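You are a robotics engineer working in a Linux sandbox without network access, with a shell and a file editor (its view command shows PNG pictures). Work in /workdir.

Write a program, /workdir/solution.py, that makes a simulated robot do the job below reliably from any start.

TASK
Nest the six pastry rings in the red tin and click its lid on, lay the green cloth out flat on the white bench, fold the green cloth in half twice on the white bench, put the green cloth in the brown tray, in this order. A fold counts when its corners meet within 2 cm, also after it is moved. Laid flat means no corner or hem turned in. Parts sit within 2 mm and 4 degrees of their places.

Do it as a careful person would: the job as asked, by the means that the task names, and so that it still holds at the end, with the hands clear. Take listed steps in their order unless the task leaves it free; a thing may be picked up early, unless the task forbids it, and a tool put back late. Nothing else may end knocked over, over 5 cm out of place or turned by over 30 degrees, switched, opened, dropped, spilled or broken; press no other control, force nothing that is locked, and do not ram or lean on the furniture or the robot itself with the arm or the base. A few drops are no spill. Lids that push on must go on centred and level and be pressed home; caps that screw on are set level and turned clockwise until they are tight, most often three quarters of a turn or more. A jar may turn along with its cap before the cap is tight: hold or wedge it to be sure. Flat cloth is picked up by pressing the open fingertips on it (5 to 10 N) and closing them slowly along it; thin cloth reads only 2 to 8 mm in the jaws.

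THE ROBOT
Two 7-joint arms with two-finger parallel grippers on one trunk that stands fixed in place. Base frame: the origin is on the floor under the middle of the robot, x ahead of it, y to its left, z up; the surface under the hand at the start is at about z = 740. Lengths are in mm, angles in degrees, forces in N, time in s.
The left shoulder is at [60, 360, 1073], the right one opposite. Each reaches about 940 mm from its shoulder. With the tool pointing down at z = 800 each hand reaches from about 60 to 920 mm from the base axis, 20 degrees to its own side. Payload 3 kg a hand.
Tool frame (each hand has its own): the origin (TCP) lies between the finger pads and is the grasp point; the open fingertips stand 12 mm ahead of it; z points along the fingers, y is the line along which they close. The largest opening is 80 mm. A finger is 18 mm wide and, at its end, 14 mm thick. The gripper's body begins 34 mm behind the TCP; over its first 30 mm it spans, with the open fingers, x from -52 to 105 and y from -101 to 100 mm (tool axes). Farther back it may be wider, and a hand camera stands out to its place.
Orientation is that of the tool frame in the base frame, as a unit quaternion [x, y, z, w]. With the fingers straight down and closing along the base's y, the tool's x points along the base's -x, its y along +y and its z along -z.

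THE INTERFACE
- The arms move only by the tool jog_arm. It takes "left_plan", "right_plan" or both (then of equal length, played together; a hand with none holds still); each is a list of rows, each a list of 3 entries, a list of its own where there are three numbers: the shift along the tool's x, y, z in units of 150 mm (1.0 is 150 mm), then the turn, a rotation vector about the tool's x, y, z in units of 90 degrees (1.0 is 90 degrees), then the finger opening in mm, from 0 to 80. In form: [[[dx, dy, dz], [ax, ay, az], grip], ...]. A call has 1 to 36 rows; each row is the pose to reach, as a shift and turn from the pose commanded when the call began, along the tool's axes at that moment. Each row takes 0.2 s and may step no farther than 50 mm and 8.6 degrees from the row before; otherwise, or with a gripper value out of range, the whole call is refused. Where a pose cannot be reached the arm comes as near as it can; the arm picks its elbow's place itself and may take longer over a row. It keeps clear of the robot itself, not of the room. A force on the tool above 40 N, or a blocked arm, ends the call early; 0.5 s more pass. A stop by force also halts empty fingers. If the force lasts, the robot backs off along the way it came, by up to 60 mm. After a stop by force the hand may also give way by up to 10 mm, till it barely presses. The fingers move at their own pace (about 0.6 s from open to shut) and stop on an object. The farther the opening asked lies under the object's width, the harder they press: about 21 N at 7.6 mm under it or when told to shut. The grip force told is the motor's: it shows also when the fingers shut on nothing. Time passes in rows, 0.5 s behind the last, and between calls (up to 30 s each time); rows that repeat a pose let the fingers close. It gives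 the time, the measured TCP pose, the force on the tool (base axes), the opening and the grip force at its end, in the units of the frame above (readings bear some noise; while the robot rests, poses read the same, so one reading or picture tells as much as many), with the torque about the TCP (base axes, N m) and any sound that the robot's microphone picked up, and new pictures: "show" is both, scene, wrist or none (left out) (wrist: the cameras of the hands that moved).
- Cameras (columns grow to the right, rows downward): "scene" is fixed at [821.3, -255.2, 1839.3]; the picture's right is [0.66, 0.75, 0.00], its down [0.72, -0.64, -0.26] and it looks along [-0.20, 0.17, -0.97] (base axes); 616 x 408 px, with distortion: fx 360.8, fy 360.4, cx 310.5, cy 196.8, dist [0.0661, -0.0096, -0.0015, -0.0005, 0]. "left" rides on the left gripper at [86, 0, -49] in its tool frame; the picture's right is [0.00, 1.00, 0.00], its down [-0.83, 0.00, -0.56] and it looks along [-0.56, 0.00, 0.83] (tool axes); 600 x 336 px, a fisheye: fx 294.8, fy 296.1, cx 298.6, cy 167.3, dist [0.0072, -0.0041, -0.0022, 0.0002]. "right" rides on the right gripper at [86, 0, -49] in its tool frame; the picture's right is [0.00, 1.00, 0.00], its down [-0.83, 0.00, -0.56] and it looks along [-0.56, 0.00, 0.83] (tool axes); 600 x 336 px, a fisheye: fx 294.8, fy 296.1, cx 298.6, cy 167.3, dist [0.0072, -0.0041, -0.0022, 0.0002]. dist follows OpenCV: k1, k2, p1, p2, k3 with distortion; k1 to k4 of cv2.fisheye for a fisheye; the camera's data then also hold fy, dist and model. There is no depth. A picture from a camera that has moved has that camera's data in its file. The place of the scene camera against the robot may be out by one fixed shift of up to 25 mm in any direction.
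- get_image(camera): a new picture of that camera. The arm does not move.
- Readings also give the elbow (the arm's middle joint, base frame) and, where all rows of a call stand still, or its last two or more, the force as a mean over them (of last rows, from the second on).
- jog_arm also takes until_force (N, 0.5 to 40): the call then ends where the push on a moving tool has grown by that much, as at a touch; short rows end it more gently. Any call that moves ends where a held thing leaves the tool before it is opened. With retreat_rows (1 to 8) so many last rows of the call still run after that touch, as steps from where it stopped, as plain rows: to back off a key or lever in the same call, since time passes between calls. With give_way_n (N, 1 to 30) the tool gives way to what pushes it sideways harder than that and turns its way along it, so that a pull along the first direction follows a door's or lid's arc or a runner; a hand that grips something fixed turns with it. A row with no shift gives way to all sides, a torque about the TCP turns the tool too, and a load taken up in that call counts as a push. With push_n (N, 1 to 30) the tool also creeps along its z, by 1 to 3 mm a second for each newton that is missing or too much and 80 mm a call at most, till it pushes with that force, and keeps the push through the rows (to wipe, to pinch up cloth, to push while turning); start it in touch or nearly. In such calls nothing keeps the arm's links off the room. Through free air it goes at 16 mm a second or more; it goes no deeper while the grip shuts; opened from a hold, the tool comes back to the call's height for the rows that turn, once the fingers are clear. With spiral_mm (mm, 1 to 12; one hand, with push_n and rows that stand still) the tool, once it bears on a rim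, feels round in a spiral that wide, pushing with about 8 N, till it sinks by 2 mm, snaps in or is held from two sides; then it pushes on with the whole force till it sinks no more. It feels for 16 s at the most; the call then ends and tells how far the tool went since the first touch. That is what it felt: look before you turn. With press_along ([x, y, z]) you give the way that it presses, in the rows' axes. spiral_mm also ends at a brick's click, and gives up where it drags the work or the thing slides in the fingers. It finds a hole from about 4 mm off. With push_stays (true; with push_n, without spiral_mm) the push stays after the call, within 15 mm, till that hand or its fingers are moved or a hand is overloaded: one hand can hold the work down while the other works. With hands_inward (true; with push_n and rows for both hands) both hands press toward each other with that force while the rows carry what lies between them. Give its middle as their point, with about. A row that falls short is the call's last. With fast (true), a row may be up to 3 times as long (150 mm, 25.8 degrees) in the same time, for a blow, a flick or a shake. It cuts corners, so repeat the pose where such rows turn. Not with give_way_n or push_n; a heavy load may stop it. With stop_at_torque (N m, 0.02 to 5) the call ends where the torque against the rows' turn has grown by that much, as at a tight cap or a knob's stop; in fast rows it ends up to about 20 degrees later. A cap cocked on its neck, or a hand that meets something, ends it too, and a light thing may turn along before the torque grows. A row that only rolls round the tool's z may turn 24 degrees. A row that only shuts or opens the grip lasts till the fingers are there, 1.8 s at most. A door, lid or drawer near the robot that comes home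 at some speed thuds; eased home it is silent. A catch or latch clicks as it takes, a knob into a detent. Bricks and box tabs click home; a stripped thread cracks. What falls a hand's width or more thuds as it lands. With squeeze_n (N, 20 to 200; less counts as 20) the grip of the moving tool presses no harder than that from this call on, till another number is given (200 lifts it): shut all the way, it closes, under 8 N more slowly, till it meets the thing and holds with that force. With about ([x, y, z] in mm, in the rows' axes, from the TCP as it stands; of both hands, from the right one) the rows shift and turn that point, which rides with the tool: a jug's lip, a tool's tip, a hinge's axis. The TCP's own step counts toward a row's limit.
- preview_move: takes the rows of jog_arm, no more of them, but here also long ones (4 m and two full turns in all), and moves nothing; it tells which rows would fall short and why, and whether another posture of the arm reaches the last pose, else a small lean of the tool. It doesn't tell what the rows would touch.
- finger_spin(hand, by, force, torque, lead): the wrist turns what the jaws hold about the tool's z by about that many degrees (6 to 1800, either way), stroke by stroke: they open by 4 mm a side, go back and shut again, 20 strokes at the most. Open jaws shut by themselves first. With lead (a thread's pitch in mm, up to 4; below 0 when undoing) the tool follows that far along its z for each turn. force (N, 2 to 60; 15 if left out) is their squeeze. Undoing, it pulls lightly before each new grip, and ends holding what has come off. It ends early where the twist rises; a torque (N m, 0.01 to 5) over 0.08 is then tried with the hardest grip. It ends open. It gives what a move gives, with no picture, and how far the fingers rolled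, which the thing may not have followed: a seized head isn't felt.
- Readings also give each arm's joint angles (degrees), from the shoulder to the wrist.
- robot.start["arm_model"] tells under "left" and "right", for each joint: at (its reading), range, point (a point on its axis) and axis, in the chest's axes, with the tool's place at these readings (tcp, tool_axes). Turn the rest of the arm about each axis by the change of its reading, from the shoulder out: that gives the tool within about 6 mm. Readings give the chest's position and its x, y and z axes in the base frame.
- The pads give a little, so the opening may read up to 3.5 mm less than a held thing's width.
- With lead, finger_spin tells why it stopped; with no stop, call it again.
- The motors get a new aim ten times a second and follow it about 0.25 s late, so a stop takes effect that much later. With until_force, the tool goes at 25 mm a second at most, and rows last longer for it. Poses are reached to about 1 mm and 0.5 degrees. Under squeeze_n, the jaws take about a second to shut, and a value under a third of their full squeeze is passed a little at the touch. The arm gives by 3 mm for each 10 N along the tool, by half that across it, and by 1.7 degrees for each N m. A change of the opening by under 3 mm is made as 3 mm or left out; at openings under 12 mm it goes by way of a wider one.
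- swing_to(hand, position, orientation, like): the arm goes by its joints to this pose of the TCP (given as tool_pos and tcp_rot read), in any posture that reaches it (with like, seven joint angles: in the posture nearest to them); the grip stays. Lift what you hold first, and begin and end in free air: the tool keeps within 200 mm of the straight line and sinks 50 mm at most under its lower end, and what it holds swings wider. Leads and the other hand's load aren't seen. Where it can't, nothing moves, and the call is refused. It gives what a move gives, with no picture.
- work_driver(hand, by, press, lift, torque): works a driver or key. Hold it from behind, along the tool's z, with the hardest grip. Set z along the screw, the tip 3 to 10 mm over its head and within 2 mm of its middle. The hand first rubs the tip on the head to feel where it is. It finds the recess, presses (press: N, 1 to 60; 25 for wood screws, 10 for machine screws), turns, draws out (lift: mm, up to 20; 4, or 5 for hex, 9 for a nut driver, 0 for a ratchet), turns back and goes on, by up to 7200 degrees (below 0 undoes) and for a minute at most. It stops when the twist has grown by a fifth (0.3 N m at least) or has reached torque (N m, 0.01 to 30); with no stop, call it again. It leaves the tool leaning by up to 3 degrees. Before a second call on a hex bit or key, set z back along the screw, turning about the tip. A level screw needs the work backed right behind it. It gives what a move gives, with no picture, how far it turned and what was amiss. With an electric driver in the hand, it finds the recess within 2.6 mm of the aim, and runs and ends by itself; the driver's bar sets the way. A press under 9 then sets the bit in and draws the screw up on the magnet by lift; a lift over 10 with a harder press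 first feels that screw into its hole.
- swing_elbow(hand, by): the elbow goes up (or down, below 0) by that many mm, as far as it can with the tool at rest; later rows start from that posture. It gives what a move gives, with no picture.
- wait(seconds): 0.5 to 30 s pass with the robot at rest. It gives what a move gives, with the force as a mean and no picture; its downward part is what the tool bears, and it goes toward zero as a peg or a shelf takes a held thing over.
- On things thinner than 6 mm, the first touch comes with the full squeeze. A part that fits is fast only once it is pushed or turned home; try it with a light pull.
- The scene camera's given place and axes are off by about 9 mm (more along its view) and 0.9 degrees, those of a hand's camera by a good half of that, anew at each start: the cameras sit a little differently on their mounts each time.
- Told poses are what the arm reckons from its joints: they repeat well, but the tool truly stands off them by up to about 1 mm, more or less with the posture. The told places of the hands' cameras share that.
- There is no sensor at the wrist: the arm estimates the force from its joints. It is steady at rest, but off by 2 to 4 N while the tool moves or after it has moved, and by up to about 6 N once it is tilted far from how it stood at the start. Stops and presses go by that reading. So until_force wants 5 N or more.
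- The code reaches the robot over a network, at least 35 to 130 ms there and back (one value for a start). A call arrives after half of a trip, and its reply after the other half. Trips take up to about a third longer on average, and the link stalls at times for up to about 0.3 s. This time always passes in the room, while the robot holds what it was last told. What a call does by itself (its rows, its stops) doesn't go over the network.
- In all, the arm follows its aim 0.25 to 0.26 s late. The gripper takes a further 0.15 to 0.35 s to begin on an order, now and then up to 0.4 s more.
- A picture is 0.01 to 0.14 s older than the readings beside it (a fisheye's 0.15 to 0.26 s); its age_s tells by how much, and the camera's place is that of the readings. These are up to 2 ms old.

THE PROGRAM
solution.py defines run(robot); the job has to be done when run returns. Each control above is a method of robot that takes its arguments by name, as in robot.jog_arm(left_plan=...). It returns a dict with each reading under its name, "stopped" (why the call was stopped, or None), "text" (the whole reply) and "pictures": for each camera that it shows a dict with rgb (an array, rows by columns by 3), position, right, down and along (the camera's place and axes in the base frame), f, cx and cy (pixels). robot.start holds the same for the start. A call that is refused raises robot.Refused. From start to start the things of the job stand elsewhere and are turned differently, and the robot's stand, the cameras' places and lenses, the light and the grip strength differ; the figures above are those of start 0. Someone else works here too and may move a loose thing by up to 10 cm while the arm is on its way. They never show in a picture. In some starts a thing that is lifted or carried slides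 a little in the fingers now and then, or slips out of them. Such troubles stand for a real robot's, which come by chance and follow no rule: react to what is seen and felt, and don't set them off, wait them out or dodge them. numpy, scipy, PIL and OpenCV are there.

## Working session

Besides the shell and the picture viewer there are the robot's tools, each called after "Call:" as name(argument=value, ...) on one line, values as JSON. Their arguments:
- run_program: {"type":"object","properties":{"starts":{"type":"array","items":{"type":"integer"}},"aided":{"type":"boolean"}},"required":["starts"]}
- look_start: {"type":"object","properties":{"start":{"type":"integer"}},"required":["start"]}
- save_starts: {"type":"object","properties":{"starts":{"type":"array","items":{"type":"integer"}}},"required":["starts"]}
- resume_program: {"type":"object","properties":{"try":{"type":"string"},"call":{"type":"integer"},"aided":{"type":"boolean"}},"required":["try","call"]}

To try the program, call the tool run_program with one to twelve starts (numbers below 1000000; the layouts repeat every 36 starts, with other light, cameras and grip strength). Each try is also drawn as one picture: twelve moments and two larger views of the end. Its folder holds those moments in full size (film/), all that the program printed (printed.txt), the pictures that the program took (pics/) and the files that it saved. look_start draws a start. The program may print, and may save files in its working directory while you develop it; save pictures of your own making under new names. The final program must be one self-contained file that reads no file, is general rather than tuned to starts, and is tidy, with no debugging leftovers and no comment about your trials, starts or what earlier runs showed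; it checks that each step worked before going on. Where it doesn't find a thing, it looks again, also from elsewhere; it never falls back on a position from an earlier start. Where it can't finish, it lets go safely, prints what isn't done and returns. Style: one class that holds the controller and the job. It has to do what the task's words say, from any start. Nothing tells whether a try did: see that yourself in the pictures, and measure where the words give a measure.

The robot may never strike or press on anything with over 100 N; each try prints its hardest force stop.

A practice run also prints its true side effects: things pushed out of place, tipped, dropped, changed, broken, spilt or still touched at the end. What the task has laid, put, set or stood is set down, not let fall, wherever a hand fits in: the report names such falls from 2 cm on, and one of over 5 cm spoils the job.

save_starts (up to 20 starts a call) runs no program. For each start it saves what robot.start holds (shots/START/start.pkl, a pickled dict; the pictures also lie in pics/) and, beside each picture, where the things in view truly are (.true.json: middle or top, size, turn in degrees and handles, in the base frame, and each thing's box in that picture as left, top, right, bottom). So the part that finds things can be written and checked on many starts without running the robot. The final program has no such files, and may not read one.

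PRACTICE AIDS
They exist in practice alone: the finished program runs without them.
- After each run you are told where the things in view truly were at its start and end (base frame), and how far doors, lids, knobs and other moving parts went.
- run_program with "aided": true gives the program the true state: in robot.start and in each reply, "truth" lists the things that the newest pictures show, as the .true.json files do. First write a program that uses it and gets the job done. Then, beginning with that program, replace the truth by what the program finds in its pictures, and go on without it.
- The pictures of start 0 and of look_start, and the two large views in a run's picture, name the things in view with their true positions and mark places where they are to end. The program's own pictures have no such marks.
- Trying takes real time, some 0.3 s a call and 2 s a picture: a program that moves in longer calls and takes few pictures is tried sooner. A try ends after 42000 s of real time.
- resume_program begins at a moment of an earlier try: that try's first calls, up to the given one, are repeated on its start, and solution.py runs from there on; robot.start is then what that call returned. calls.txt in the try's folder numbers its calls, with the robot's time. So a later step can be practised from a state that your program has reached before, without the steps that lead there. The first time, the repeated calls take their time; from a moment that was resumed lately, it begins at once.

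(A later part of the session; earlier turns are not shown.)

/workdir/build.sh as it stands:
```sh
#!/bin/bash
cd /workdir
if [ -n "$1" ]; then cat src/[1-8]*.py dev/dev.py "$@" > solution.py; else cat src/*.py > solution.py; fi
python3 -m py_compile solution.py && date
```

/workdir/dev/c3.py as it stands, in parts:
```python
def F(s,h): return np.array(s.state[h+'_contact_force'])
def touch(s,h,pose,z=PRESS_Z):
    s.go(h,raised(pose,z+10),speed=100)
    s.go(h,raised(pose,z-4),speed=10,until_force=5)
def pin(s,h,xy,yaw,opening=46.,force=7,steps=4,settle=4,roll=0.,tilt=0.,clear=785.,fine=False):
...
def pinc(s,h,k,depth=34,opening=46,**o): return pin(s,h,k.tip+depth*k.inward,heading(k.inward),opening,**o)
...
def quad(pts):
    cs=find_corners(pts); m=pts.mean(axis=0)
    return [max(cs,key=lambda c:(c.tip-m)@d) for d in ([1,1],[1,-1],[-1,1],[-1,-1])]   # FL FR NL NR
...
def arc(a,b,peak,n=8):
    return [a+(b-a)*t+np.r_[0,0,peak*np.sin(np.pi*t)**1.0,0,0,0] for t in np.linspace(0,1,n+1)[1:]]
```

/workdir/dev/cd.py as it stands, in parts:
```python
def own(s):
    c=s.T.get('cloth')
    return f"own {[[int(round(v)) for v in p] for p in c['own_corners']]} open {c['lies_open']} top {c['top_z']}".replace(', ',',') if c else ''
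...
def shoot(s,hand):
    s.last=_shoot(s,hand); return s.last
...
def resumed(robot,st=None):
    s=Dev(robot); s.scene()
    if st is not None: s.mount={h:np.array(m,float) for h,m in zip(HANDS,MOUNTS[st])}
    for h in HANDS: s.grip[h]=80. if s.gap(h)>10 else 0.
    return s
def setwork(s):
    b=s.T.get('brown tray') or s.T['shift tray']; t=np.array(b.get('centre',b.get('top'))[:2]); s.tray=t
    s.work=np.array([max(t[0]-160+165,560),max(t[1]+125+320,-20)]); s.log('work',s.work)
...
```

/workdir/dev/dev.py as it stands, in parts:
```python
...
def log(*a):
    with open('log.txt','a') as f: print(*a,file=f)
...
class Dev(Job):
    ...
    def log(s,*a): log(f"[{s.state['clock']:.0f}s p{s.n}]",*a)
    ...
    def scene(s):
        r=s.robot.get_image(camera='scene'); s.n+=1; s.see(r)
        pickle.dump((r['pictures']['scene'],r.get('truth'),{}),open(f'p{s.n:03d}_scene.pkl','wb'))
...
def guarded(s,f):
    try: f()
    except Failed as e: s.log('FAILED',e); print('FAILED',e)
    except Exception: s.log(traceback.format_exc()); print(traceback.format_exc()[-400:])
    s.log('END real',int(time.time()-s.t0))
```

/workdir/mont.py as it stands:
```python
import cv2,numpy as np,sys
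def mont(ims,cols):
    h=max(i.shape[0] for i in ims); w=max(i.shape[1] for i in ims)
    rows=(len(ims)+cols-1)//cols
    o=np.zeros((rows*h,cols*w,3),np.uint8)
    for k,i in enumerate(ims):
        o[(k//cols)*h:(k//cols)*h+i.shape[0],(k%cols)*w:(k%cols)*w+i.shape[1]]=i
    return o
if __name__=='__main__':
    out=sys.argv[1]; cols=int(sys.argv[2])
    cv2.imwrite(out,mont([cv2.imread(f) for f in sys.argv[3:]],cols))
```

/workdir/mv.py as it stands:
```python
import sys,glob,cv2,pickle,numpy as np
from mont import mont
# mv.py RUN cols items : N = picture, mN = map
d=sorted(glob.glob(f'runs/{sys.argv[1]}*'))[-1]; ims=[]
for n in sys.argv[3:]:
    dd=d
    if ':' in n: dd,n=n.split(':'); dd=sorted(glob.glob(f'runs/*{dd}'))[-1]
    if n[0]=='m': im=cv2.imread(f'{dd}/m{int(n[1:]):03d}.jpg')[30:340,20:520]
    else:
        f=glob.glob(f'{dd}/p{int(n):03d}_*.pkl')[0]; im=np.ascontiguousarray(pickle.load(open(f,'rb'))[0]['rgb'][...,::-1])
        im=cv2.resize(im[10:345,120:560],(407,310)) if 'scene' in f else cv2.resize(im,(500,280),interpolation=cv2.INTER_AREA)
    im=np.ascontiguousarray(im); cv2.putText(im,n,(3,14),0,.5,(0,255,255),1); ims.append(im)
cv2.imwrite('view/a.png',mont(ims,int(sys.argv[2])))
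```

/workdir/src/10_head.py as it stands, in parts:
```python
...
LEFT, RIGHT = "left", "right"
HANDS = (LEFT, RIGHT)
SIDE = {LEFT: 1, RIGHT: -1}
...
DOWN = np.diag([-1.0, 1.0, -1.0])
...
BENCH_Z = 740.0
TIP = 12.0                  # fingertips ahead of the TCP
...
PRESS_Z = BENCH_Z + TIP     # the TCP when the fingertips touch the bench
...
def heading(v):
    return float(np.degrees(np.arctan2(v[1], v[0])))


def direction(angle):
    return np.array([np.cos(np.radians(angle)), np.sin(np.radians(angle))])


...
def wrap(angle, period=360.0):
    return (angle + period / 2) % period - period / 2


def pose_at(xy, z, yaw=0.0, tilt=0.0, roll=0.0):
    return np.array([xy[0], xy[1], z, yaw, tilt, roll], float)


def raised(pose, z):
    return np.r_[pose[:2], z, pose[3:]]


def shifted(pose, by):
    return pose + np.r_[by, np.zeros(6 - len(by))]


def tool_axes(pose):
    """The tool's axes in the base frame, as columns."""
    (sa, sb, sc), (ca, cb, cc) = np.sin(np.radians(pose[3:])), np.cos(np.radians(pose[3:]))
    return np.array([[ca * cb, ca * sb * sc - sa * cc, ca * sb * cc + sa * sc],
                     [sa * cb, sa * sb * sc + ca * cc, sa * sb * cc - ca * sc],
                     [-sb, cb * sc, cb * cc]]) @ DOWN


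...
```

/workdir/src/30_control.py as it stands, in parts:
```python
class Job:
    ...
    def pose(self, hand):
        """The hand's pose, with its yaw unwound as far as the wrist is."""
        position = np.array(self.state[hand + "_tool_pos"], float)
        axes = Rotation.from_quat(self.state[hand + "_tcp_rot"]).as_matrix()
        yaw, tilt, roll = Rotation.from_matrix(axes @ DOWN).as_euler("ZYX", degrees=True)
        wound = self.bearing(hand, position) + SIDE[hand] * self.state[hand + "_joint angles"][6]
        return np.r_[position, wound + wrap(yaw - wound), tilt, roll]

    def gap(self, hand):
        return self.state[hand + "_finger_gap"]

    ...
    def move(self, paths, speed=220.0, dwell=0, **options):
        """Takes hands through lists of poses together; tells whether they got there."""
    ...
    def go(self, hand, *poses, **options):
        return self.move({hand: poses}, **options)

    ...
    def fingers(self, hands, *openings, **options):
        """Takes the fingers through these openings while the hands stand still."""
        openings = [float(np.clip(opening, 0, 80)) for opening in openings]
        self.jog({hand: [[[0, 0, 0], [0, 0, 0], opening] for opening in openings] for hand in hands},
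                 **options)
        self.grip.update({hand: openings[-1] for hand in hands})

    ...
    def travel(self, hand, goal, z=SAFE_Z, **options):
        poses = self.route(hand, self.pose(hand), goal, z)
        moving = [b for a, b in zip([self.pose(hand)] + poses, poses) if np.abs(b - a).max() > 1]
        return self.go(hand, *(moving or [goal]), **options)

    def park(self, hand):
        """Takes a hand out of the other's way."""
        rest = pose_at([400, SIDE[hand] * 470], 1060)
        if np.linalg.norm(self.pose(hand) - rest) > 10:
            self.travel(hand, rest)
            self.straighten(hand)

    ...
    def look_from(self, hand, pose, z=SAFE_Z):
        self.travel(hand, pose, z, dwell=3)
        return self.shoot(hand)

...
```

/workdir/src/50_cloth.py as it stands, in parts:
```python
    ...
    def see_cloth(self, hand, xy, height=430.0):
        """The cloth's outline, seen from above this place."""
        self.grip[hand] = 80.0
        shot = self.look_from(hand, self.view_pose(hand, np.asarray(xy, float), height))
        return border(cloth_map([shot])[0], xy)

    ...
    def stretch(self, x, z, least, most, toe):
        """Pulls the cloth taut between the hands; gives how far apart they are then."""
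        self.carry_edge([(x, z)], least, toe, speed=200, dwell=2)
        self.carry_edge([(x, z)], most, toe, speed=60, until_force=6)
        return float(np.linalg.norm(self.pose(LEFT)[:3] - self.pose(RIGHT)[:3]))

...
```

```bash
cd /workdir; cut -c1-220 runs/021_start27/log.txt; python3 mv.py 021 3 3 6 8 7 9 m10; tail -1 runs/021_start27/calls.txt
```

```text
[608s p1] work [560.  35.]
[614s p2] see_cloth left area 166 (450,-198 a89 b3 r1) (790,-199 a87 b4 r1) (793,279 a83 b5 r1) (450,298 a91 b1 r1)
      own [[790,-192,747],[449,-197,746],[447,299,743],[789,278,742]] open 0.94 top 755.0
[629s p2] pin left op 46 f 7 touch z 755.1 F 4.4; end [779.3 265.3 755.  -90.   -0.1  -0.1] F [1.  0.2 8.5] gap 2.6
[645s p3] pin right op 46 f 7 touch z 754.4 F 1.6; end [ 769.5 -173.   754.1  129.     0.2   -0.5] F [0.5 1.4 7. ] gap 3.1
[650s p5] own [[496,-151,745],[449,-195,743],[463,299,743],[488,284,745]] open 0.44 top 770.0 [-0.9  0.3  0.5] [4.  0.5 5.7] 2.6 3.1
[665s p10] see_cloth left area 78 (388,-194 a37 b10 r3) (565,-196 a74 b9 r2) (626,284 a80 b3 r1) (464,297 a89 b2 r0)
      own [[402,-176,780],[439,-192,744],[462,298,743],[490,283,748]] open 0.45 top 780.0
[665s p10] END real 154
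362 665.1 s get_image
```

View /workdir/view/a.png

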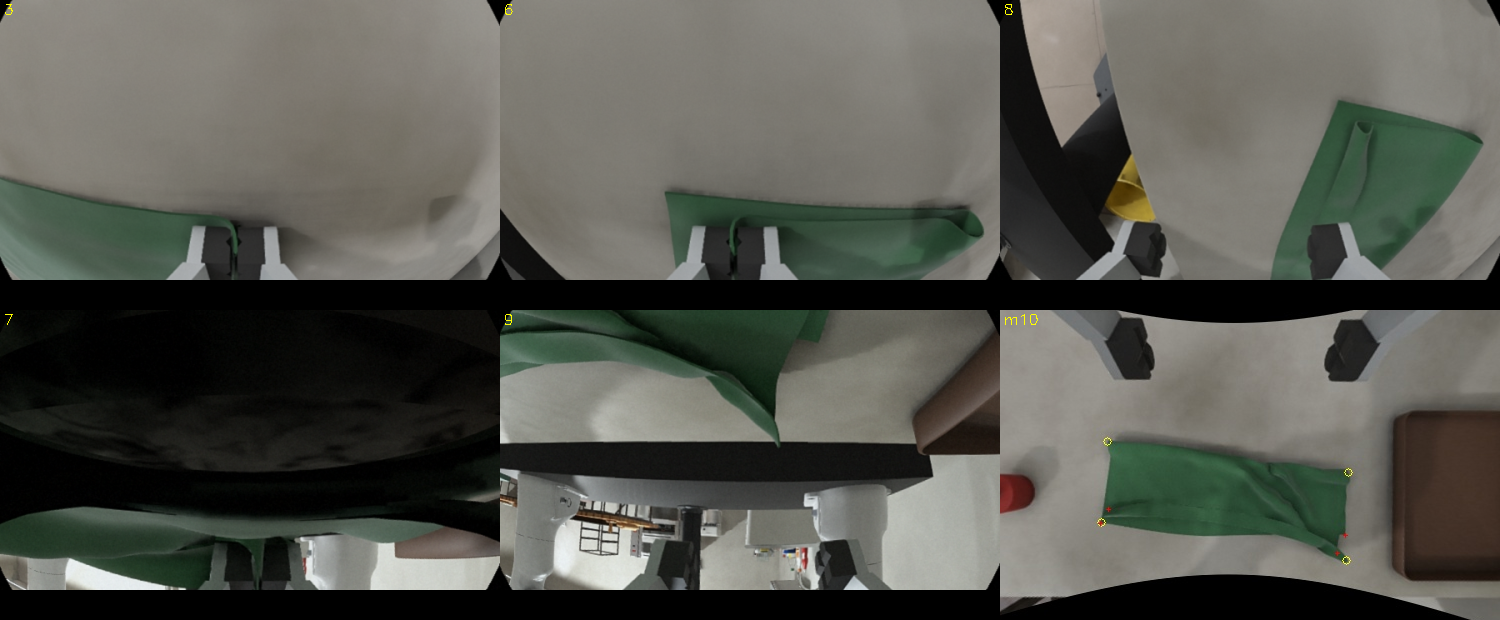

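```bash
cd /workdir
cat >> dev/c3.py <<'E'
def turned(pose,axis,deg):
    R=Rotation.from_rotvec(np.array(axis,float)*deg,degrees=True).as_matrix()@tool_axes(pose)@DOWN
    a=Rotation.from_matrix(R).as_euler('ZYX',degrees=True); a[0]=pose[3]+wrap(a[0]-pose[3]); return np.r_[pose[:3],a]
def oc(s): s.scene(); return np.array(s.T['cloth']['own_corners'])
E
cat > dev/c4.py <<'E'
def exp(s):
    setwork(s); x,y=s.work
    FL,FR,NL,NR=quad(s.see_cloth(LEFT,s.work+[50,0],480))
    pinc(s,LEFT,FL); pinc(s,RIGHT,FR); c=oc(s); s.log(own(s))
    a={h:s.pose(h) for h in HANDS}
    b={LEFT:turned(np.r_[c[2][:2]+[28,-32],PRESS_Z+28,a[LEFT][3:]],[0,1,0],-30),RIGHT:np.r_[c[1][:2]+[28,32],PRESS_Z+22,180,52,0]}
    s.log(b)
    s.move({h:arc(a[h],b[h],105) for h in HANDS},speed=130,dwell=2); s.scene(); s.log(own(s),F(s,LEFT),F(s,RIGHT),s.gap(LEFT),s.gap(RIGHT)); s.shoot(LEFT); s.shoot(RIGHT)
    s.fingers(HANDS,70,70); s.shoot(LEFT); s.shoot(RIGHT)
    s.move({h:[shifted(s.pose(h),[-30,0,10]),shifted(s.pose(h),[-40,0,70])] for h in HANDS}); s.park(RIGHT)
    s.see_cloth(LEFT,s.work+[-20,0],400)
def run(robot):
    s=resumed(robot,27); guarded(s,lambda:exp(s))
E
./build.sh dev/cd.py dev/c3.py dev/c4.py
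```

```text
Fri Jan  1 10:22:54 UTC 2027
```

Call:
resume_program(try="020_start27", call=338, aided=true)

```text
start 27: the program ran to its end; ended at 670 s after 23 calls; force stops 0; side effects: none; picture: runs/022_start27/film.png
truly, at the start (base frame, mm): red tin middle [520.0, 266.0, 750.0], turned -20.0 degrees; purple pastry ring middle [623.0, 287.0, 755.0], turned 5.0 degrees; green pastry ring middle [376.0, 263.0, 755.0], turned -68.0 degrees; yellow pastry ring middle [446.0, 399.0, 755.0], turned -130.0 degrees; orange pastry ring middle [666.0, 416.0, 755.0], turned 42.0 degrees; pink pastry ring middle [537.0, 479.0, 755.0], turned 57.0 degrees; teal pastry ring middle [602.0, 146.0, 755.0], turned 48.0 degrees; red tin lid middle [747.0, 204.0, 764.0], turned -171.0 degrees; green cloth middle [585.0, -75.0, 760.0], its own corners [[497.0, 20.0, 741.0], [618.0, -23.0, 741.0], [642.0, -65.0, 760.0], [501.0, -171.0, 742.0]], 22% lying open; white bench top [660.0, -10.0, 740.0], turned -90.0 degrees; shift tray top [520.0, -410.0, 744.0], turned -90.0 degrees; brown tray middle [520.0, -410.0, 755.0], turned -90.0 degrees
truly, at the end (base frame, mm): red tin middle [523.0, 465.0, 750.0], turned -26.0 degrees; red tin lid middle [523.0, 465.0, 774.0], turned -176.0 degrees; green cloth middle [521.0, 49.0, 743.0], its own corners [[529.0, -177.0, 756.0], [446.0, -191.0, 747.0], [445.0, 301.0, 743.0], [513.0, 273.0, 758.0]], 46% lying open; white bench top [660.0, -10.0, 740.0], turned -90.0 degrees; shift tray top [520.0, -410.0, 744.0], turned -90.0 degrees; brown tray middle [520.0, -410.0, 755.0], turned -90.0 degrees
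```

```bash
cd /workdir; cut -c1-220 runs/022_start27/log.txt; python3 mv.py 022 3 5 7 4 6 8 m9; tail -1 runs/022_start27/calls.txt
```

```text
[608s p1] work [560.  35.]
[614s p2] see_cloth left area 165 (450,-198 a89 b3 r1) (790,-195 a79 b6 r2) (793,278 a84 b4 r1) (450,298 a91 b1 r1)
      own [[790,-192,747],[449,-197,746],[447,299,743],[789,278,742]] open 0.94 top 755.0
[632s p2] pin left op 46 f 7 touch z 755.2 F 2.4; end [ 770.5  253.5  755.  -132.6   -0.2    0.4] F [-0.2 -0.5  6.8] gap 2.9
[648s p2] pin right op 46 f 7 touch z 754.6 F 0.7; end [ 767.6 -169.1  753.9  132.6    0.2   -0.3] F [0.5 1.  6.8] gap 3.1
[648s p3] own [[795,-192,758],[458,-195,746],[453,302,741],[782,273,757]] open 0.89 top 760.0
[648s p3] {'left': array([ 481. ,  270. ,  780. , -128.7,   19.5,   23.4]), 'right': array([ 486., -163.,  774.,  180.,   52.,    0.])}
[654s p4] own [[501,-155,805],[451,-192,747],[445,301,743],[494,288,782]] open 0.46 top 805.0 [ 0.1 -5.1 -0.8] [3.5 5.6 1.4] 3.3 3.3
[670s p9] see_cloth left area 79 (448,-187 a110 b1 r3) (607,-196 a92 b3 r1) (599,310 a74 b5 r2) (448,299 a92 b2 r1)
      own [[529,-177,756],[446,-191,747],[445,301,743],[513,273,758]] open 0.46 top 769.0
[670s p9] END real 172
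361 669.8 s get_image
```

View /workdir/view/a.png

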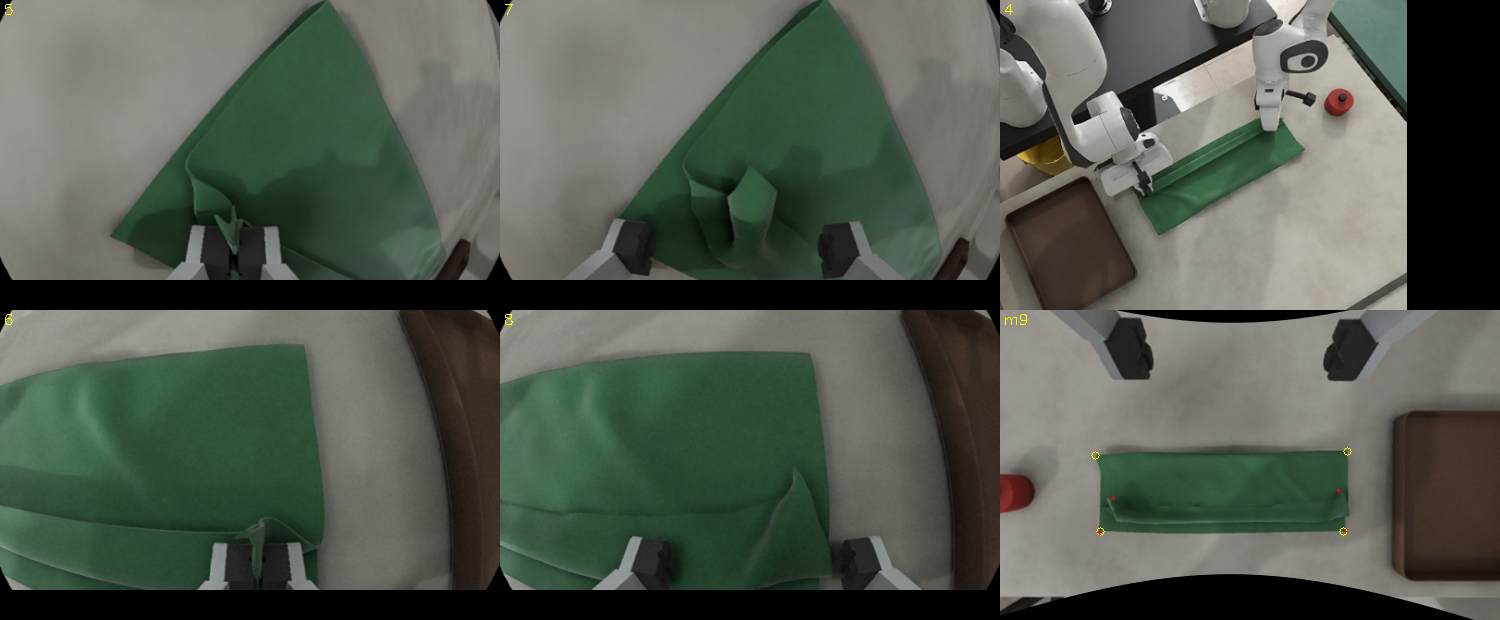

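```bash
cd /workdir
cat >> dev/c3.py <<'E'
def laypath(end,u,hang,floor=BENCH_Z,last=10):
    # end pose, unit direction of travel -> poses
    def at(back,z): return np.r_[end[:2]-back*np.array(u),z,end[3:]]
    run=hang-55
    return [at(run+150,floor+hang+22),at(run,floor+hang-42),at(30,floor+45),at(0,floor+TIP+last)]
E
cat > dev/c4.py <<'E'
def exp(s):
    setwork(s); x,y=s.work
    FL,FR,NL,NR=quad(s.see_cloth(LEFT,s.work+[50,0],480))
    pin(s,LEFT,(FL.tip+NL.tip)/2+[0,-16],-90,44); c=oc(s); s.log(own(s)); s.shoot(LEFT)
    pin(s,RIGHT,(FR.tip+NR.tip)/2+[0,16],90,44); c=oc(s); s.log(own(s)); s.shoot(RIGHT)
    a={h:s.pose(h) for h in HANDS}
    s.move({h:[shifted(a[h],[0,0,100]),shifted(a[h],[60,0,190])] for h in HANDS},speed=150,dwell=2)
    span=s.stretch(a[LEFT][0]+60,945,a[LEFT][1]-a[RIGHT][1]-4,480,90); s.scene(); s.log(own(s)); s.shoot(LEFT)
    P={h:laypath(np.r_[470,s.pose(h)[1],0,a[h][3:]],[-1,0],167) for h in HANDS}
    for h in HANDS: P[h][2]=turned(P[h][2],[0,1,0],-20); P[h][3]=turned(P[h][3],[0,1,0],-25)
    s.move({h:P[h][:1] for h in HANDS},dwell=3); s.move({h:P[h][1:] for h in HANDS},speed=120,dwell=1); s.scene(); s.log(own(s)); s.shoot(LEFT)
    s.fingers(HANDS,30,50); s.move({h:[shifted(s.pose(h),[-25,0,20]),shifted(s.pose(h),[-30,0,70])] for h in HANDS}); s.shoot(LEFT); s.park(LEFT)
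    s.see_cloth(RIGHT,s.work+[-20,0],400)
def run(robot):
    s=resumed(robot,27); guarded(s,lambda:exp(s))
E
./build.sh dev/cd.py dev/c3.py dev/c4.py
```

```text
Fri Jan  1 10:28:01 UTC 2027
```

Call:
resume_program(try="020_start27", call=338, aided=true)

```text
start 27: the program ran to its end; ended at 666 s after 31 calls; force stops 0; side effects: none; picture: runs/023_start27/film.png
truly, at the start (base frame, mm): red tin middle [520.0, 266.0, 750.0], turned -20.0 degrees; purple pastry ring middle [623.0, 287.0, 755.0], turned 5.0 degrees; green pastry ring middle [376.0, 263.0, 755.0], turned -68.0 degrees; yellow pastry ring middle [446.0, 399.0, 755.0], turned -130.0 degrees; orange pastry ring middle [666.0, 416.0, 755.0], turned 42.0 degrees; pink pastry ring middle [537.0, 479.0, 755.0], turned 57.0 degrees; teal pastry ring middle [602.0, 146.0, 755.0], turned 48.0 degrees; red tin lid middle [747.0, 204.0, 764.0], turned -171.0 degrees; green cloth middle [585.0, -75.0, 760.0], its own corners [[497.0, 20.0, 741.0], [618.0, -23.0, 741.0], [642.0, -65.0, 760.0], [501.0, -171.0, 742.0]], 22% lying open; white bench top [660.0, -10.0, 740.0], turned -90.0 degrees; shift tray top [520.0, -410.0, 744.0], turned -90.0 degrees; brown tray middle [520.0, -410.0, 755.0], turned -90.0 degrees
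truly, at the end (base frame, mm): red tin middle [523.0, 465.0, 750.0], turned -26.0 degrees; red tin lid middle [523.0, 465.0, 774.0], turned -176.0 degrees; green cloth middle [552.0, 37.0, 742.0], its own corners [[634.0, -208.0, 744.0], [632.0, -208.0, 741.0], [635.0, 286.0, 743.0], [637.0, 282.0, 746.0]], 49% lying open; white bench top [660.0, -10.0, 740.0], turned -90.0 degrees; shift tray top [520.0, -410.0, 744.0], turned -90.0 degrees
```

```bash
cd /workdir; cut -c1-220 runs/023_start27/log.txt; python3 mv.py 023 3 4 7 8 10 11 m12; tail -1 runs/023_start27/calls.txt
```

```text
[608s p1] work [560.  35.]
[614s p2] see_cloth left area 165 (450,-198 a90 b3 r1) (792,-199 a84 b4 r1) (788,277 a84 b5 r2) (450,298 a91 b2 r1)
      own [[790,-192,747],[449,-197,746],[447,299,743],[789,278,742]] open 0.94 top 755.0
[624s p2] pin left op 44 f 7 touch z 755.2 F 3.9; end [619.3 270.7 754.9 -89.8  -0.1   0.2] F [1.6 0.2 8.9] gap 2.4
[624s p3] own [[790,-192,747],[444,-192,746],[464,303,743],[775,286,745]] open 0.93 top 758.0
[634s p4] pin right op 44 f 7 touch z 754.3 F 1.7; end [ 621.9 -182.5  754.    90.    -0.2    0. ] F [0.6 0.5 6.5] gap 2.4
[634s p5] own [[775,-204,741],[466,-197,747],[459,299,742],[775,287,745]] open 0.9 top 758.0
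[640s p6] stretch 480 gaps 2.2 2.4 F [0.2, -3.5, 2.3] [1.3, 1.7, -1.0]
[640s p7] own [[686,-210,771],[674,-206,769],[676,285,767],[692,280,770]] open 0.05 top 946.0
[646s p9] own [[634,-209,743],[632,-208,741],[635,286,743],[637,282,747]] open 0.47 top 764.0
[666s p12] see_cloth right area 88 (459,-218 a81 b3 r2) (631,-214 a98 b4 r1) (639,284 a86 b5 r1) (462,287 a82 b1 r1)
      own [[634,-208,744],[632,-208,741],[635,286,743],[637,282,746]] open 0.49 top 752.0
[666s p12] END real 227
369 666.3 s get_image
```

View /workdir/view/a.png

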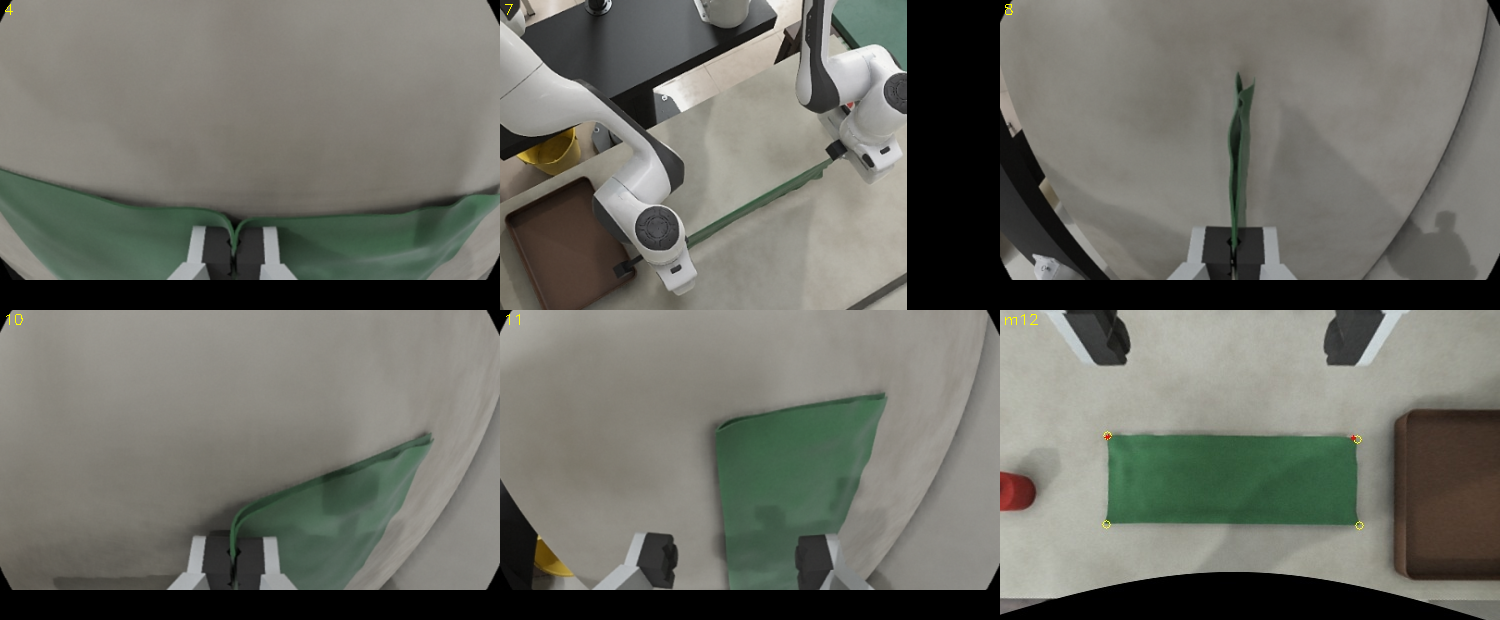

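```bash
cd /workdir
cat > dev/c4.py <<'E'
def exp(s):
    setwork(s); x,y=s.work
    q=quad(s.see_cloth(RIGHT,s.work+[-20,0],400)); mid=np.mean([k.tip for k in q],axis=0); h=RIGHT
    pin(s,h,mid,0,52,force=9); c=oc(s); s.log(own(s)); s.shoot(h)
    a=s.pose(h)
    s.go(h,shifted(a,[0,0,100]),shifted(a,[0,0,285]),speed=130,dwell=3); s.scene(); s.log(own(s),s.gap(h)); s.shoot(h)
    s.look_from(LEFT,pose_at([400,330],1000,-70,-10,0)); s.park(LEFT)
    P=laypath(np.r_[440,mid[1],0,90,0,0],[-1,0],255)
    P[2]=turned(P[2],[0,1,0],-20); P[3]=turned(P[3],[0,1,0],-25)
    s.go(h,P[0],speed=150,dwell=5); s.go(h,*P[1:],speed=120,dwell=1); s.scene(); s.log(own(s)); s.shoot(h)
    s.fingers([h],30,50); s.go(h,shifted(s.pose(h),[-25,0,20]),shifted(s.pose(h),[-30,0,70])); s.shoot(h)
    s.see_cloth(RIGHT,s.work+[-20,0],300)
def run(robot):
    s=resumed(robot,27); guarded(s,lambda:exp(s))
E
./build.sh dev/cd.py dev/c3.py dev/c4.py
```

```text
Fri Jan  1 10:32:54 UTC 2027
```

Call:
resume_program(try="023_start27", call=369, aided=true)

```text
start 27: the program ran to its end; ended at 703 s after 24 calls; force stops 0; side effects: none; picture: runs/024_start27/film.png
truly, at the start (base frame, mm): red tin middle [520.0, 266.0, 750.0], turned -20.0 degrees; purple pastry ring middle [623.0, 287.0, 755.0], turned 5.0 degrees; green pastry ring middle [376.0, 263.0, 755.0], turned -68.0 degrees; yellow pastry ring middle [446.0, 399.0, 755.0], turned -130.0 degrees; orange pastry ring middle [666.0, 416.0, 755.0], turned 42.0 degrees; pink pastry ring middle [537.0, 479.0, 755.0], turned 57.0 degrees; teal pastry ring middle [602.0, 146.0, 755.0], turned 48.0 degrees; red tin lid middle [747.0, 204.0, 764.0], turned -171.0 degrees; green cloth middle [585.0, -75.0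, 760.0], its own corners [[497.0, 20.0, 741.0], [618.0, -23.0, 741.0], [642.0, -65.0, 760.0], [501.0, -171.0, 742.0]], 22% lying open; white bench top [660.0, -10.0, 740.0], turned -90.0 degrees; shift tray top [520.0, -410.0, 744.0], turned -90.0 degrees; brown tray middle [520.0, -410.0, 755.0], turned -90.0 degrees
truly, at the end (base frame, mm): red tin middle [523.0, 465.0, 750.0], turned -26.0 degrees; red tin lid middle [523.0, 465.0, 774.0], turned -176.0 degrees; green cloth middle [584.0, 31.0, 755.0], its own corners [[661.0, 137.0, 742.0], [642.0, -64.0, 741.0], [601.0, 68.0, 741.0], [658.0, 90.0, 744.0]], 22% lying open; white bench top [660.0, -10.0, 740.0], turned -90.0 degrees; shift tray top [520.0, -410.0, 744.0], turned -90.0 degrees
```

```bash
cd /workdir; cut -c1-220 runs/024_start27/log.txt; python3 mv.py 024 3 4 5 6 7 10 11; tail -1 runs/024_start27/calls.txt
```

```text
[666s p1] work [560.  35.]
[668s p2] see_cloth right area 88 (459,-217 a82 b3 r2) (632,-213 a96 b5 r1) (639,285 a87 b3 r1) (461,288 a84 b2 r2)
      own [[634,-208,744],[632,-208,741],[635,286,743],[637,282,746]] open 0.49 top 752.0
[677s p2] pin right op 52 f 9 touch z 754.5 F 1.2; end [548.9  36.1 754.1  -0.5  -0.2   0.1] F [0.6 0.5 8.4] gap 2.0
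[677s p3] own [[635,-188,749],[630,-197,741],[633,277,743],[636,265,746]] open 0.46 top 762.0
[681s p5] own [[625,13,791],[529,-40,741],[552,108,745],[596,64,783]] open 0.11 top 1038.0 2.0
[690s p7]   ! right hand out of reach, approached as far as the arm can: row 10 (row 10: the arm is stretched; short by 6.0 mm and 2.0 degrees)
[694s p8] own [[661,137,743],[642,-64,741],[600,68,741],[658,90,744]] open 0.22 top 779.0
[702s p11] see_cloth right area 39 (428,9 a115 b2 r1) (676,-69 a90 b8 r2) (709,21 a104 b4 r2) (664,133 a79 b7 r2) (425,80 a103 b3 r1)
      own [[661,137,742],[642,-64,741],[601,68,741],[658,90,744]] open 0.22 top 778.0
[702s p11] END real 216
393 702.5 s get_image
```

View /workdir/view/a.png

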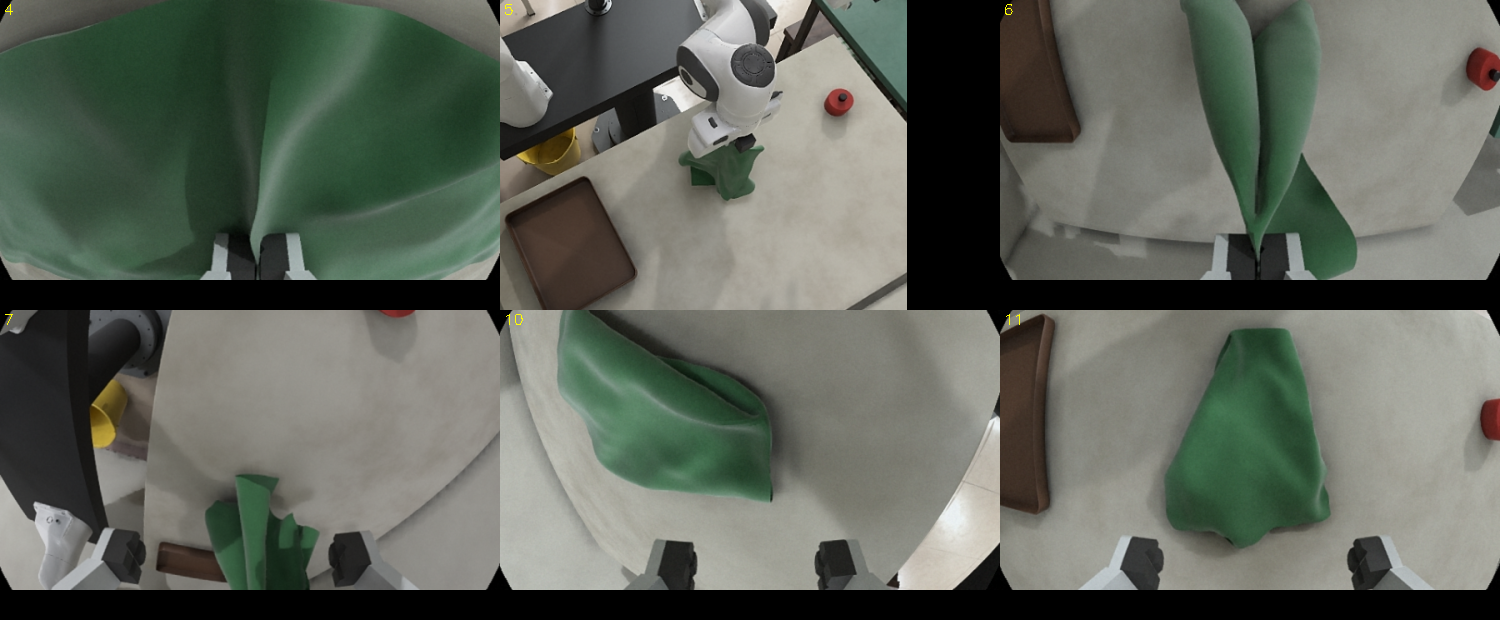

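```bash
cd /workdir
cat > dev/c4.py <<'E'
def trial(s,tag,h,xy,yaw,opening,**o):
    s.log('---',tag); pin(s,h,np.array(xy,float),yaw,opening,**o); a=s.pose(h)
    s.go(h,shifted(a,[0,0,30]),speed=100,dwell=2); s.shoot(h); s.log('lifted gap',s.gap(h),own(s))
    s.go(h,shifted(a,[0,0,.5]),speed=60); s.fingers([h],*np.linspace(0,opening,3)[1:],opening); s.go(h,shifted(a,[0,0,50]))
def exp(s):
    setwork(s); x,y=s.work
    trial(s,'T3',RIGHT,[633-15,-208+15],135,56,force=9)
    trial(s,'T1',RIGHT,[634-14,-80],180,72,force=12)
    trial(s,'T4',RIGHT,[634-1,40],180,50,force=15,tilt=-15)
    s.park(RIGHT)
    trial(s,'T2',LEFT,[635-14,170],-90,46,force=9,roll=6)
    s.log('finger z',[ (tool_axes(s.pose(LEFT))@[0,k*23,12]) for k in (-1,1)])
    trial(s,'T5',LEFT,[462+10,40],0,50,force=9,tilt=-15)
    s.park(LEFT); h=RIGHT
    s.grip[h]=30; p=pose_at(s.tray+[0,123],770,0); s.travel(h,raised(p,820),dwell=2); s.go(h,p,until_force=6); s.fingers([h],0); s.log('rim gap',s.gap(h),F(s,h))
    s.go(h,shifted(s.pose(h),[0,30,0]),speed=30,until_force=15); s.log(s.pose(h),F(s,h)); s.scene(); s.log(s.T.get('brown tray'),s.T.get('shift tray'))
    s.fingers([h],30); s.go(h,raised(s.pose(h),830))
def run(robot):
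    s=resumed(robot,27); guarded(s,lambda:exp(s))
E
./build.sh dev/cd.py dev/c3.py dev/c4.py
```

```text
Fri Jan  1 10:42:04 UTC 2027
```

Call:
resume_program(try="023_start27", call=369, aided=true)

```text
start 27: the program ran to its end; ended at 793 s after 55 calls; force stops 0; side effects: none; picture: runs/025_start27/film.png
truly, at the start (base frame, mm): red tin middle [520.0, 266.0, 750.0], turned -20.0 degrees; purple pastry ring middle [623.0, 287.0, 755.0], turned 5.0 degrees; green pastry ring middle [376.0, 263.0, 755.0], turned -68.0 degrees; yellow pastry ring middle [446.0, 399.0, 755.0], turned -130.0 degrees; orange pastry ring middle [666.0, 416.0, 755.0], turned 42.0 degrees; pink pastry ring middle [537.0, 479.0, 755.0], turned 57.0 degrees; teal pastry ring middle [602.0, 146.0, 755.0], turned 48.0 degrees; red tin lid middle [747.0, 204.0, 764.0], turned -171.0 degrees; green cloth middle [585.0, -75.0, 760.0], its own corners [[497.0, 20.0, 741.0], [618.0, -23.0, 741.0], [642.0, -65.0, 760.0], [501.0, -171.0, 742.0]], 22% lying open; white bench top [660.0, -10.0, 740.0], turned -90.0 degrees; shift tray top [520.0, -410.0, 744.0], turned -90.0 degrees; brown tray middle [520.0, -410.0, 755.0], turned -90.0 degrees
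truly, at the end (base frame, mm): red tin middle [523.0, 465.0, 750.0], turned -26.0 degrees; red tin lid middle [523.0, 465.0, 774.0], turned -176.0 degrees; green cloth middle [568.0, 11.0, 744.0], its own corners [[647.0, -215.0, 747.0], [644.0, -216.0, 741.0], [659.0, 243.0, 745.0], [668.0, 207.0, 757.0]], 47% lying open; white bench top [660.0, -10.0, 740.0], turned -90.0 degrees; shift tray top [520.0, -380.0, 744.0], turned -90.0 degrees; brown tray middle [520.0, -380.0, 755.0], turned -90.0 degrees
```

```bash
cd /workdir; cut -c1-250 runs/025_start27/log.txt; python3 mv.py 025 3 2 3 4 5 6 7
```

```text
[666s p1] work [560.  35.]
[666s p1] --- T3
[682s p1] pin right op 56 f 9 touch z 755.0 F 0.5; end [ 618.6 -193.2  754.5  134.7    0.2    0.2] F [ 0.3 -0.2  9.2] gap 4.6
[684s p2] lifted gap 4.4 own [[635,-207,787],[630,-205,779],[642,271,743],[644,267,746]] open 0.48 top 788.0
[697s p2] --- T1
[707s p2] pin right op 72 f 12 touch z 755.5 F 1.0; end [621.3 -79.4 754.9 180.1   0.6   0.1] F [ 0.9 -2.6 10.8] gap 3.7
[709s p3] lifted gap 3.5 own [[659,-170,746],[657,-171,741],[656,246,743],[661,236,746]] open 0.45 top 795.0
[713s p3] --- T4
[722s p3] pin right op 50 f 15 touch z 757.4 F 0.5; end [633.1  40.7 756.5 179.9 -15.1  -0.2] F [-2.5 -2.2 15.3] gap 2.4
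[724s p4] lifted gap 2.4 own [[647,-215,747],[644,-216,741],[662,239,744],[676,215,742]] open 0.47 top 778.0
[738s p4] --- T2
[752s p4] pin left op 46 f 9 touch z 759.0 F 0.9; end [623.  169.4 756.7 -90.2  -0.3   6.3] F [-1.5 -1.8  8.5] gap 2.2
[754s p5] lifted gap 2.2 own [[647,-215,747],[644,-216,741],[678,237,744],[670,191,755]] open 0.46 top 780.0
[762s p5] finger z [array([-21.5,  -0. , -14.5]), array([24.2, -0.2, -9.3])]
[762s p5] --- T5
[773s p5] pin left op 50 f 9 touch z 755.3 F 0.0; end [472.8  41.7 755.4  -0.2 -14.9   0. ] F [0.6 3.3 7.4] gap 0.0
[774s p6] lifted gap 0.0 own [[647,-215,747],[644,-216,741],[659,243,746],[668,207,757]] open 0.47 top 763.0
[788s p6] rim gap 2.9 [0.3 1.  2. ]
[790s p6] [ 519.7 -256.8  770.     0.1    0.3    0.1] [-0.2  0.   2.1]
[790s p7] {'name': 'brown tray', 'centre': [520.0, -380.0, 755.0], 'size': [250.0, 320.0, 30.0], 'yaw': -90.0, 'tilt': 0, 'foot_top_z': [740.0, 770.0]} {'name': 'shift tray', 'top': [520.0, -380.0, 744.0], 'size': [244.0, 314.0], 'yaw': -90.0}
[793s p7] END real 424
```

View /workdir/view/a.png

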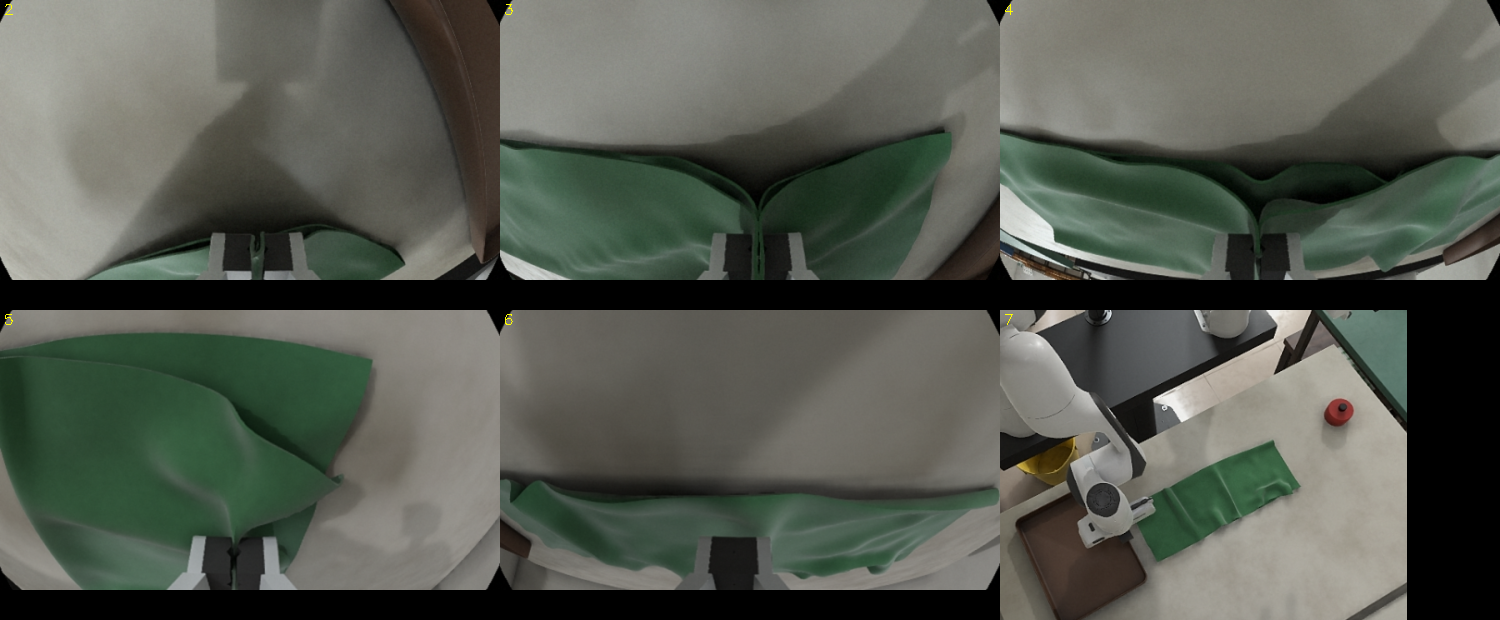

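```bash
cd /workdir
cat >> dev/c3.py <<'E'
def pair(mid,z,phi,span,vee=0.,pitch=0.):
    d=direction(phi)
    return {h:turned(pose_at(np.asarray(mid,float)+SIDE[h]*span/2*d,z,phi-(180 if h==LEFT else 0),-vee),[*d,0],pitch) for h in HANDS}
def mp(s,pairs,**o):
    r=s.move({h:[p[h] for p in pairs] for h in HANDS},**o)
    if not r: s.log('SHORT',[s.pose(h) for h in HANDS])
    return r
def pin2(s,P,opening,force):
    for h in HANDS: s.grip[h]=opening
    mp(s,[{h:raised(P[h],800) for h in HANDS}],dwell=2); f0={h:F(s,h) for h in HANDS}
    for h in HANDS: touch(s,h,P[h],PRESS_Z+2)
    s.fingers(HANDS,*[opening]*4,push_n=force); s.log('pressed',[(s.pose(h)[:3],F(s,h)-f0[h]) for h in HANDS])
    s.fingers(HANDS,opening,*np.linspace(opening,0,6)[1:],0,push_n=force); s.log('closed',[(s.pose(h)[:3],F(s,h)-f0[h],s.gap(h)) for h in HANDS])
E
cat > dev/c4.py <<'E'
def exp(s):
    setwork(s); x,y=s.work
    FL,FR,NL,NR=[k.tip for k in quad(s.see_cloth(RIGHT,s.work+[-20,0],400))]; mid=(FL+FR+NL+NR)/4
    span=np.linalg.norm(FL+FR-NL-NR)/2-32; phi=heading(NL+NR-FL-FR)%360; s.log(mid,span,phi)
    P=pair(mid,860,phi,span+120,12)
    s.travel(RIGHT,P[RIGHT]); s.travel(LEFT,P[LEFT]); 
    mp(s,[pair(mid,850,phi,span,12)]); s.scene()
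    pin2(s,pair(mid,800,phi,span,12),72,12); s.scene(); s.log(own(s))
    mp(s,[pair(mid,800,phi,span,12)],speed=100,dwell=2); s.shoot(LEFT); s.shoot(RIGHT)
    mp(s,[pair(mid,1010,phi,span,12)],speed=130,dwell=2); s.scene(); s.log(own(s),s.gap(LEFT),s.gap(RIGHT))
    end=490; H=740+236
    mp(s,[pair([650,y],1010,135,span,12),pair([end+350,y],H+25,90,span,12,10)],speed=130,dwell=5); s.scene(); s.log(own(s))
    mp(s,[pair([end+190,y],H-42,90,span,12),pair([end+30,y],790,90,span,12,-20),pair([end,y],767,90,span,12,-22)],speed=120,dwell=1); s.scene(); s.log(own(s),F(s,LEFT),F(s,RIGHT)); s.shoot(LEFT); s.shoot(RIGHT)
    s.fingers(HANDS,30,50); mp(s,[pair([end-25,y],790,90,span,12,-22),pair([end-30,y],850,90,span+100,12,-10)]); s.park(LEFT)
    s.see_cloth(RIGHT,s.work+[40,0],300)
def run(robot):
    s=resumed(robot,27); guarded(s,lambda:exp(s))
E
./build.sh dev/cd.py dev/c3.py dev/c4.py
```

```text
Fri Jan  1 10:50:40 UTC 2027
```

Call:
resume_program(try="023_start27", call=369, aided=true)

```text
start 27: the program ran to its end; ended at 720 s after 31 calls; force stops 0; side effects: none; picture: runs/026_start27/film.png
truly, at the start (base frame, mm): red tin middle [520.0, 266.0, 750.0], turned -20.0 degrees; purple pastry ring middle [623.0, 287.0, 755.0], turned 5.0 degrees; green pastry ring middle [376.0, 263.0, 755.0], turned -68.0 degrees; yellow pastry ring middle [446.0, 399.0, 755.0], turned -130.0 degrees; orange pastry ring middle [666.0, 416.0, 755.0], turned 42.0 degrees; pink pastry ring middle [537.0, 479.0, 755.0], turned 57.0 degrees; teal pastry ring middle [602.0, 146.0, 755.0], turned 48.0 degrees; red tin lid middle [747.0, 204.0, 764.0], turned -171.0 degrees; green cloth middle [585.0, -75.0, 760.0], its own corners [[497.0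, 20.0, 741.0], [618.0, -23.0, 741.0], [642.0, -65.0, 760.0], [501.0, -171.0, 742.0]], 22% lying open; white bench top [660.0, -10.0, 740.0], turned -90.0 degrees; shift tray top [520.0, -410.0, 744.0], turned -90.0 degrees; brown tray middle [520.0, -410.0, 755.0], turned -90.0 degrees
truly, at the end (base frame, mm): red tin middle [523.0, 465.0, 750.0], turned -26.0 degrees; red tin lid middle [523.0, 465.0, 774.0], turned -176.0 degrees; green cloth middle [586.0, 30.0, 744.0], its own corners [[683.0, -56.0, 742.0], [700.0, -45.0, 741.0], [718.0, -55.0, 741.0], [712.0, -56.0, 746.0]], 26% lying open; white bench top [660.0, -10.0, 740.0], turned -90.0 degrees; shift tray top [520.0, -410.0, 744.0], turned -90.0 degrees
```

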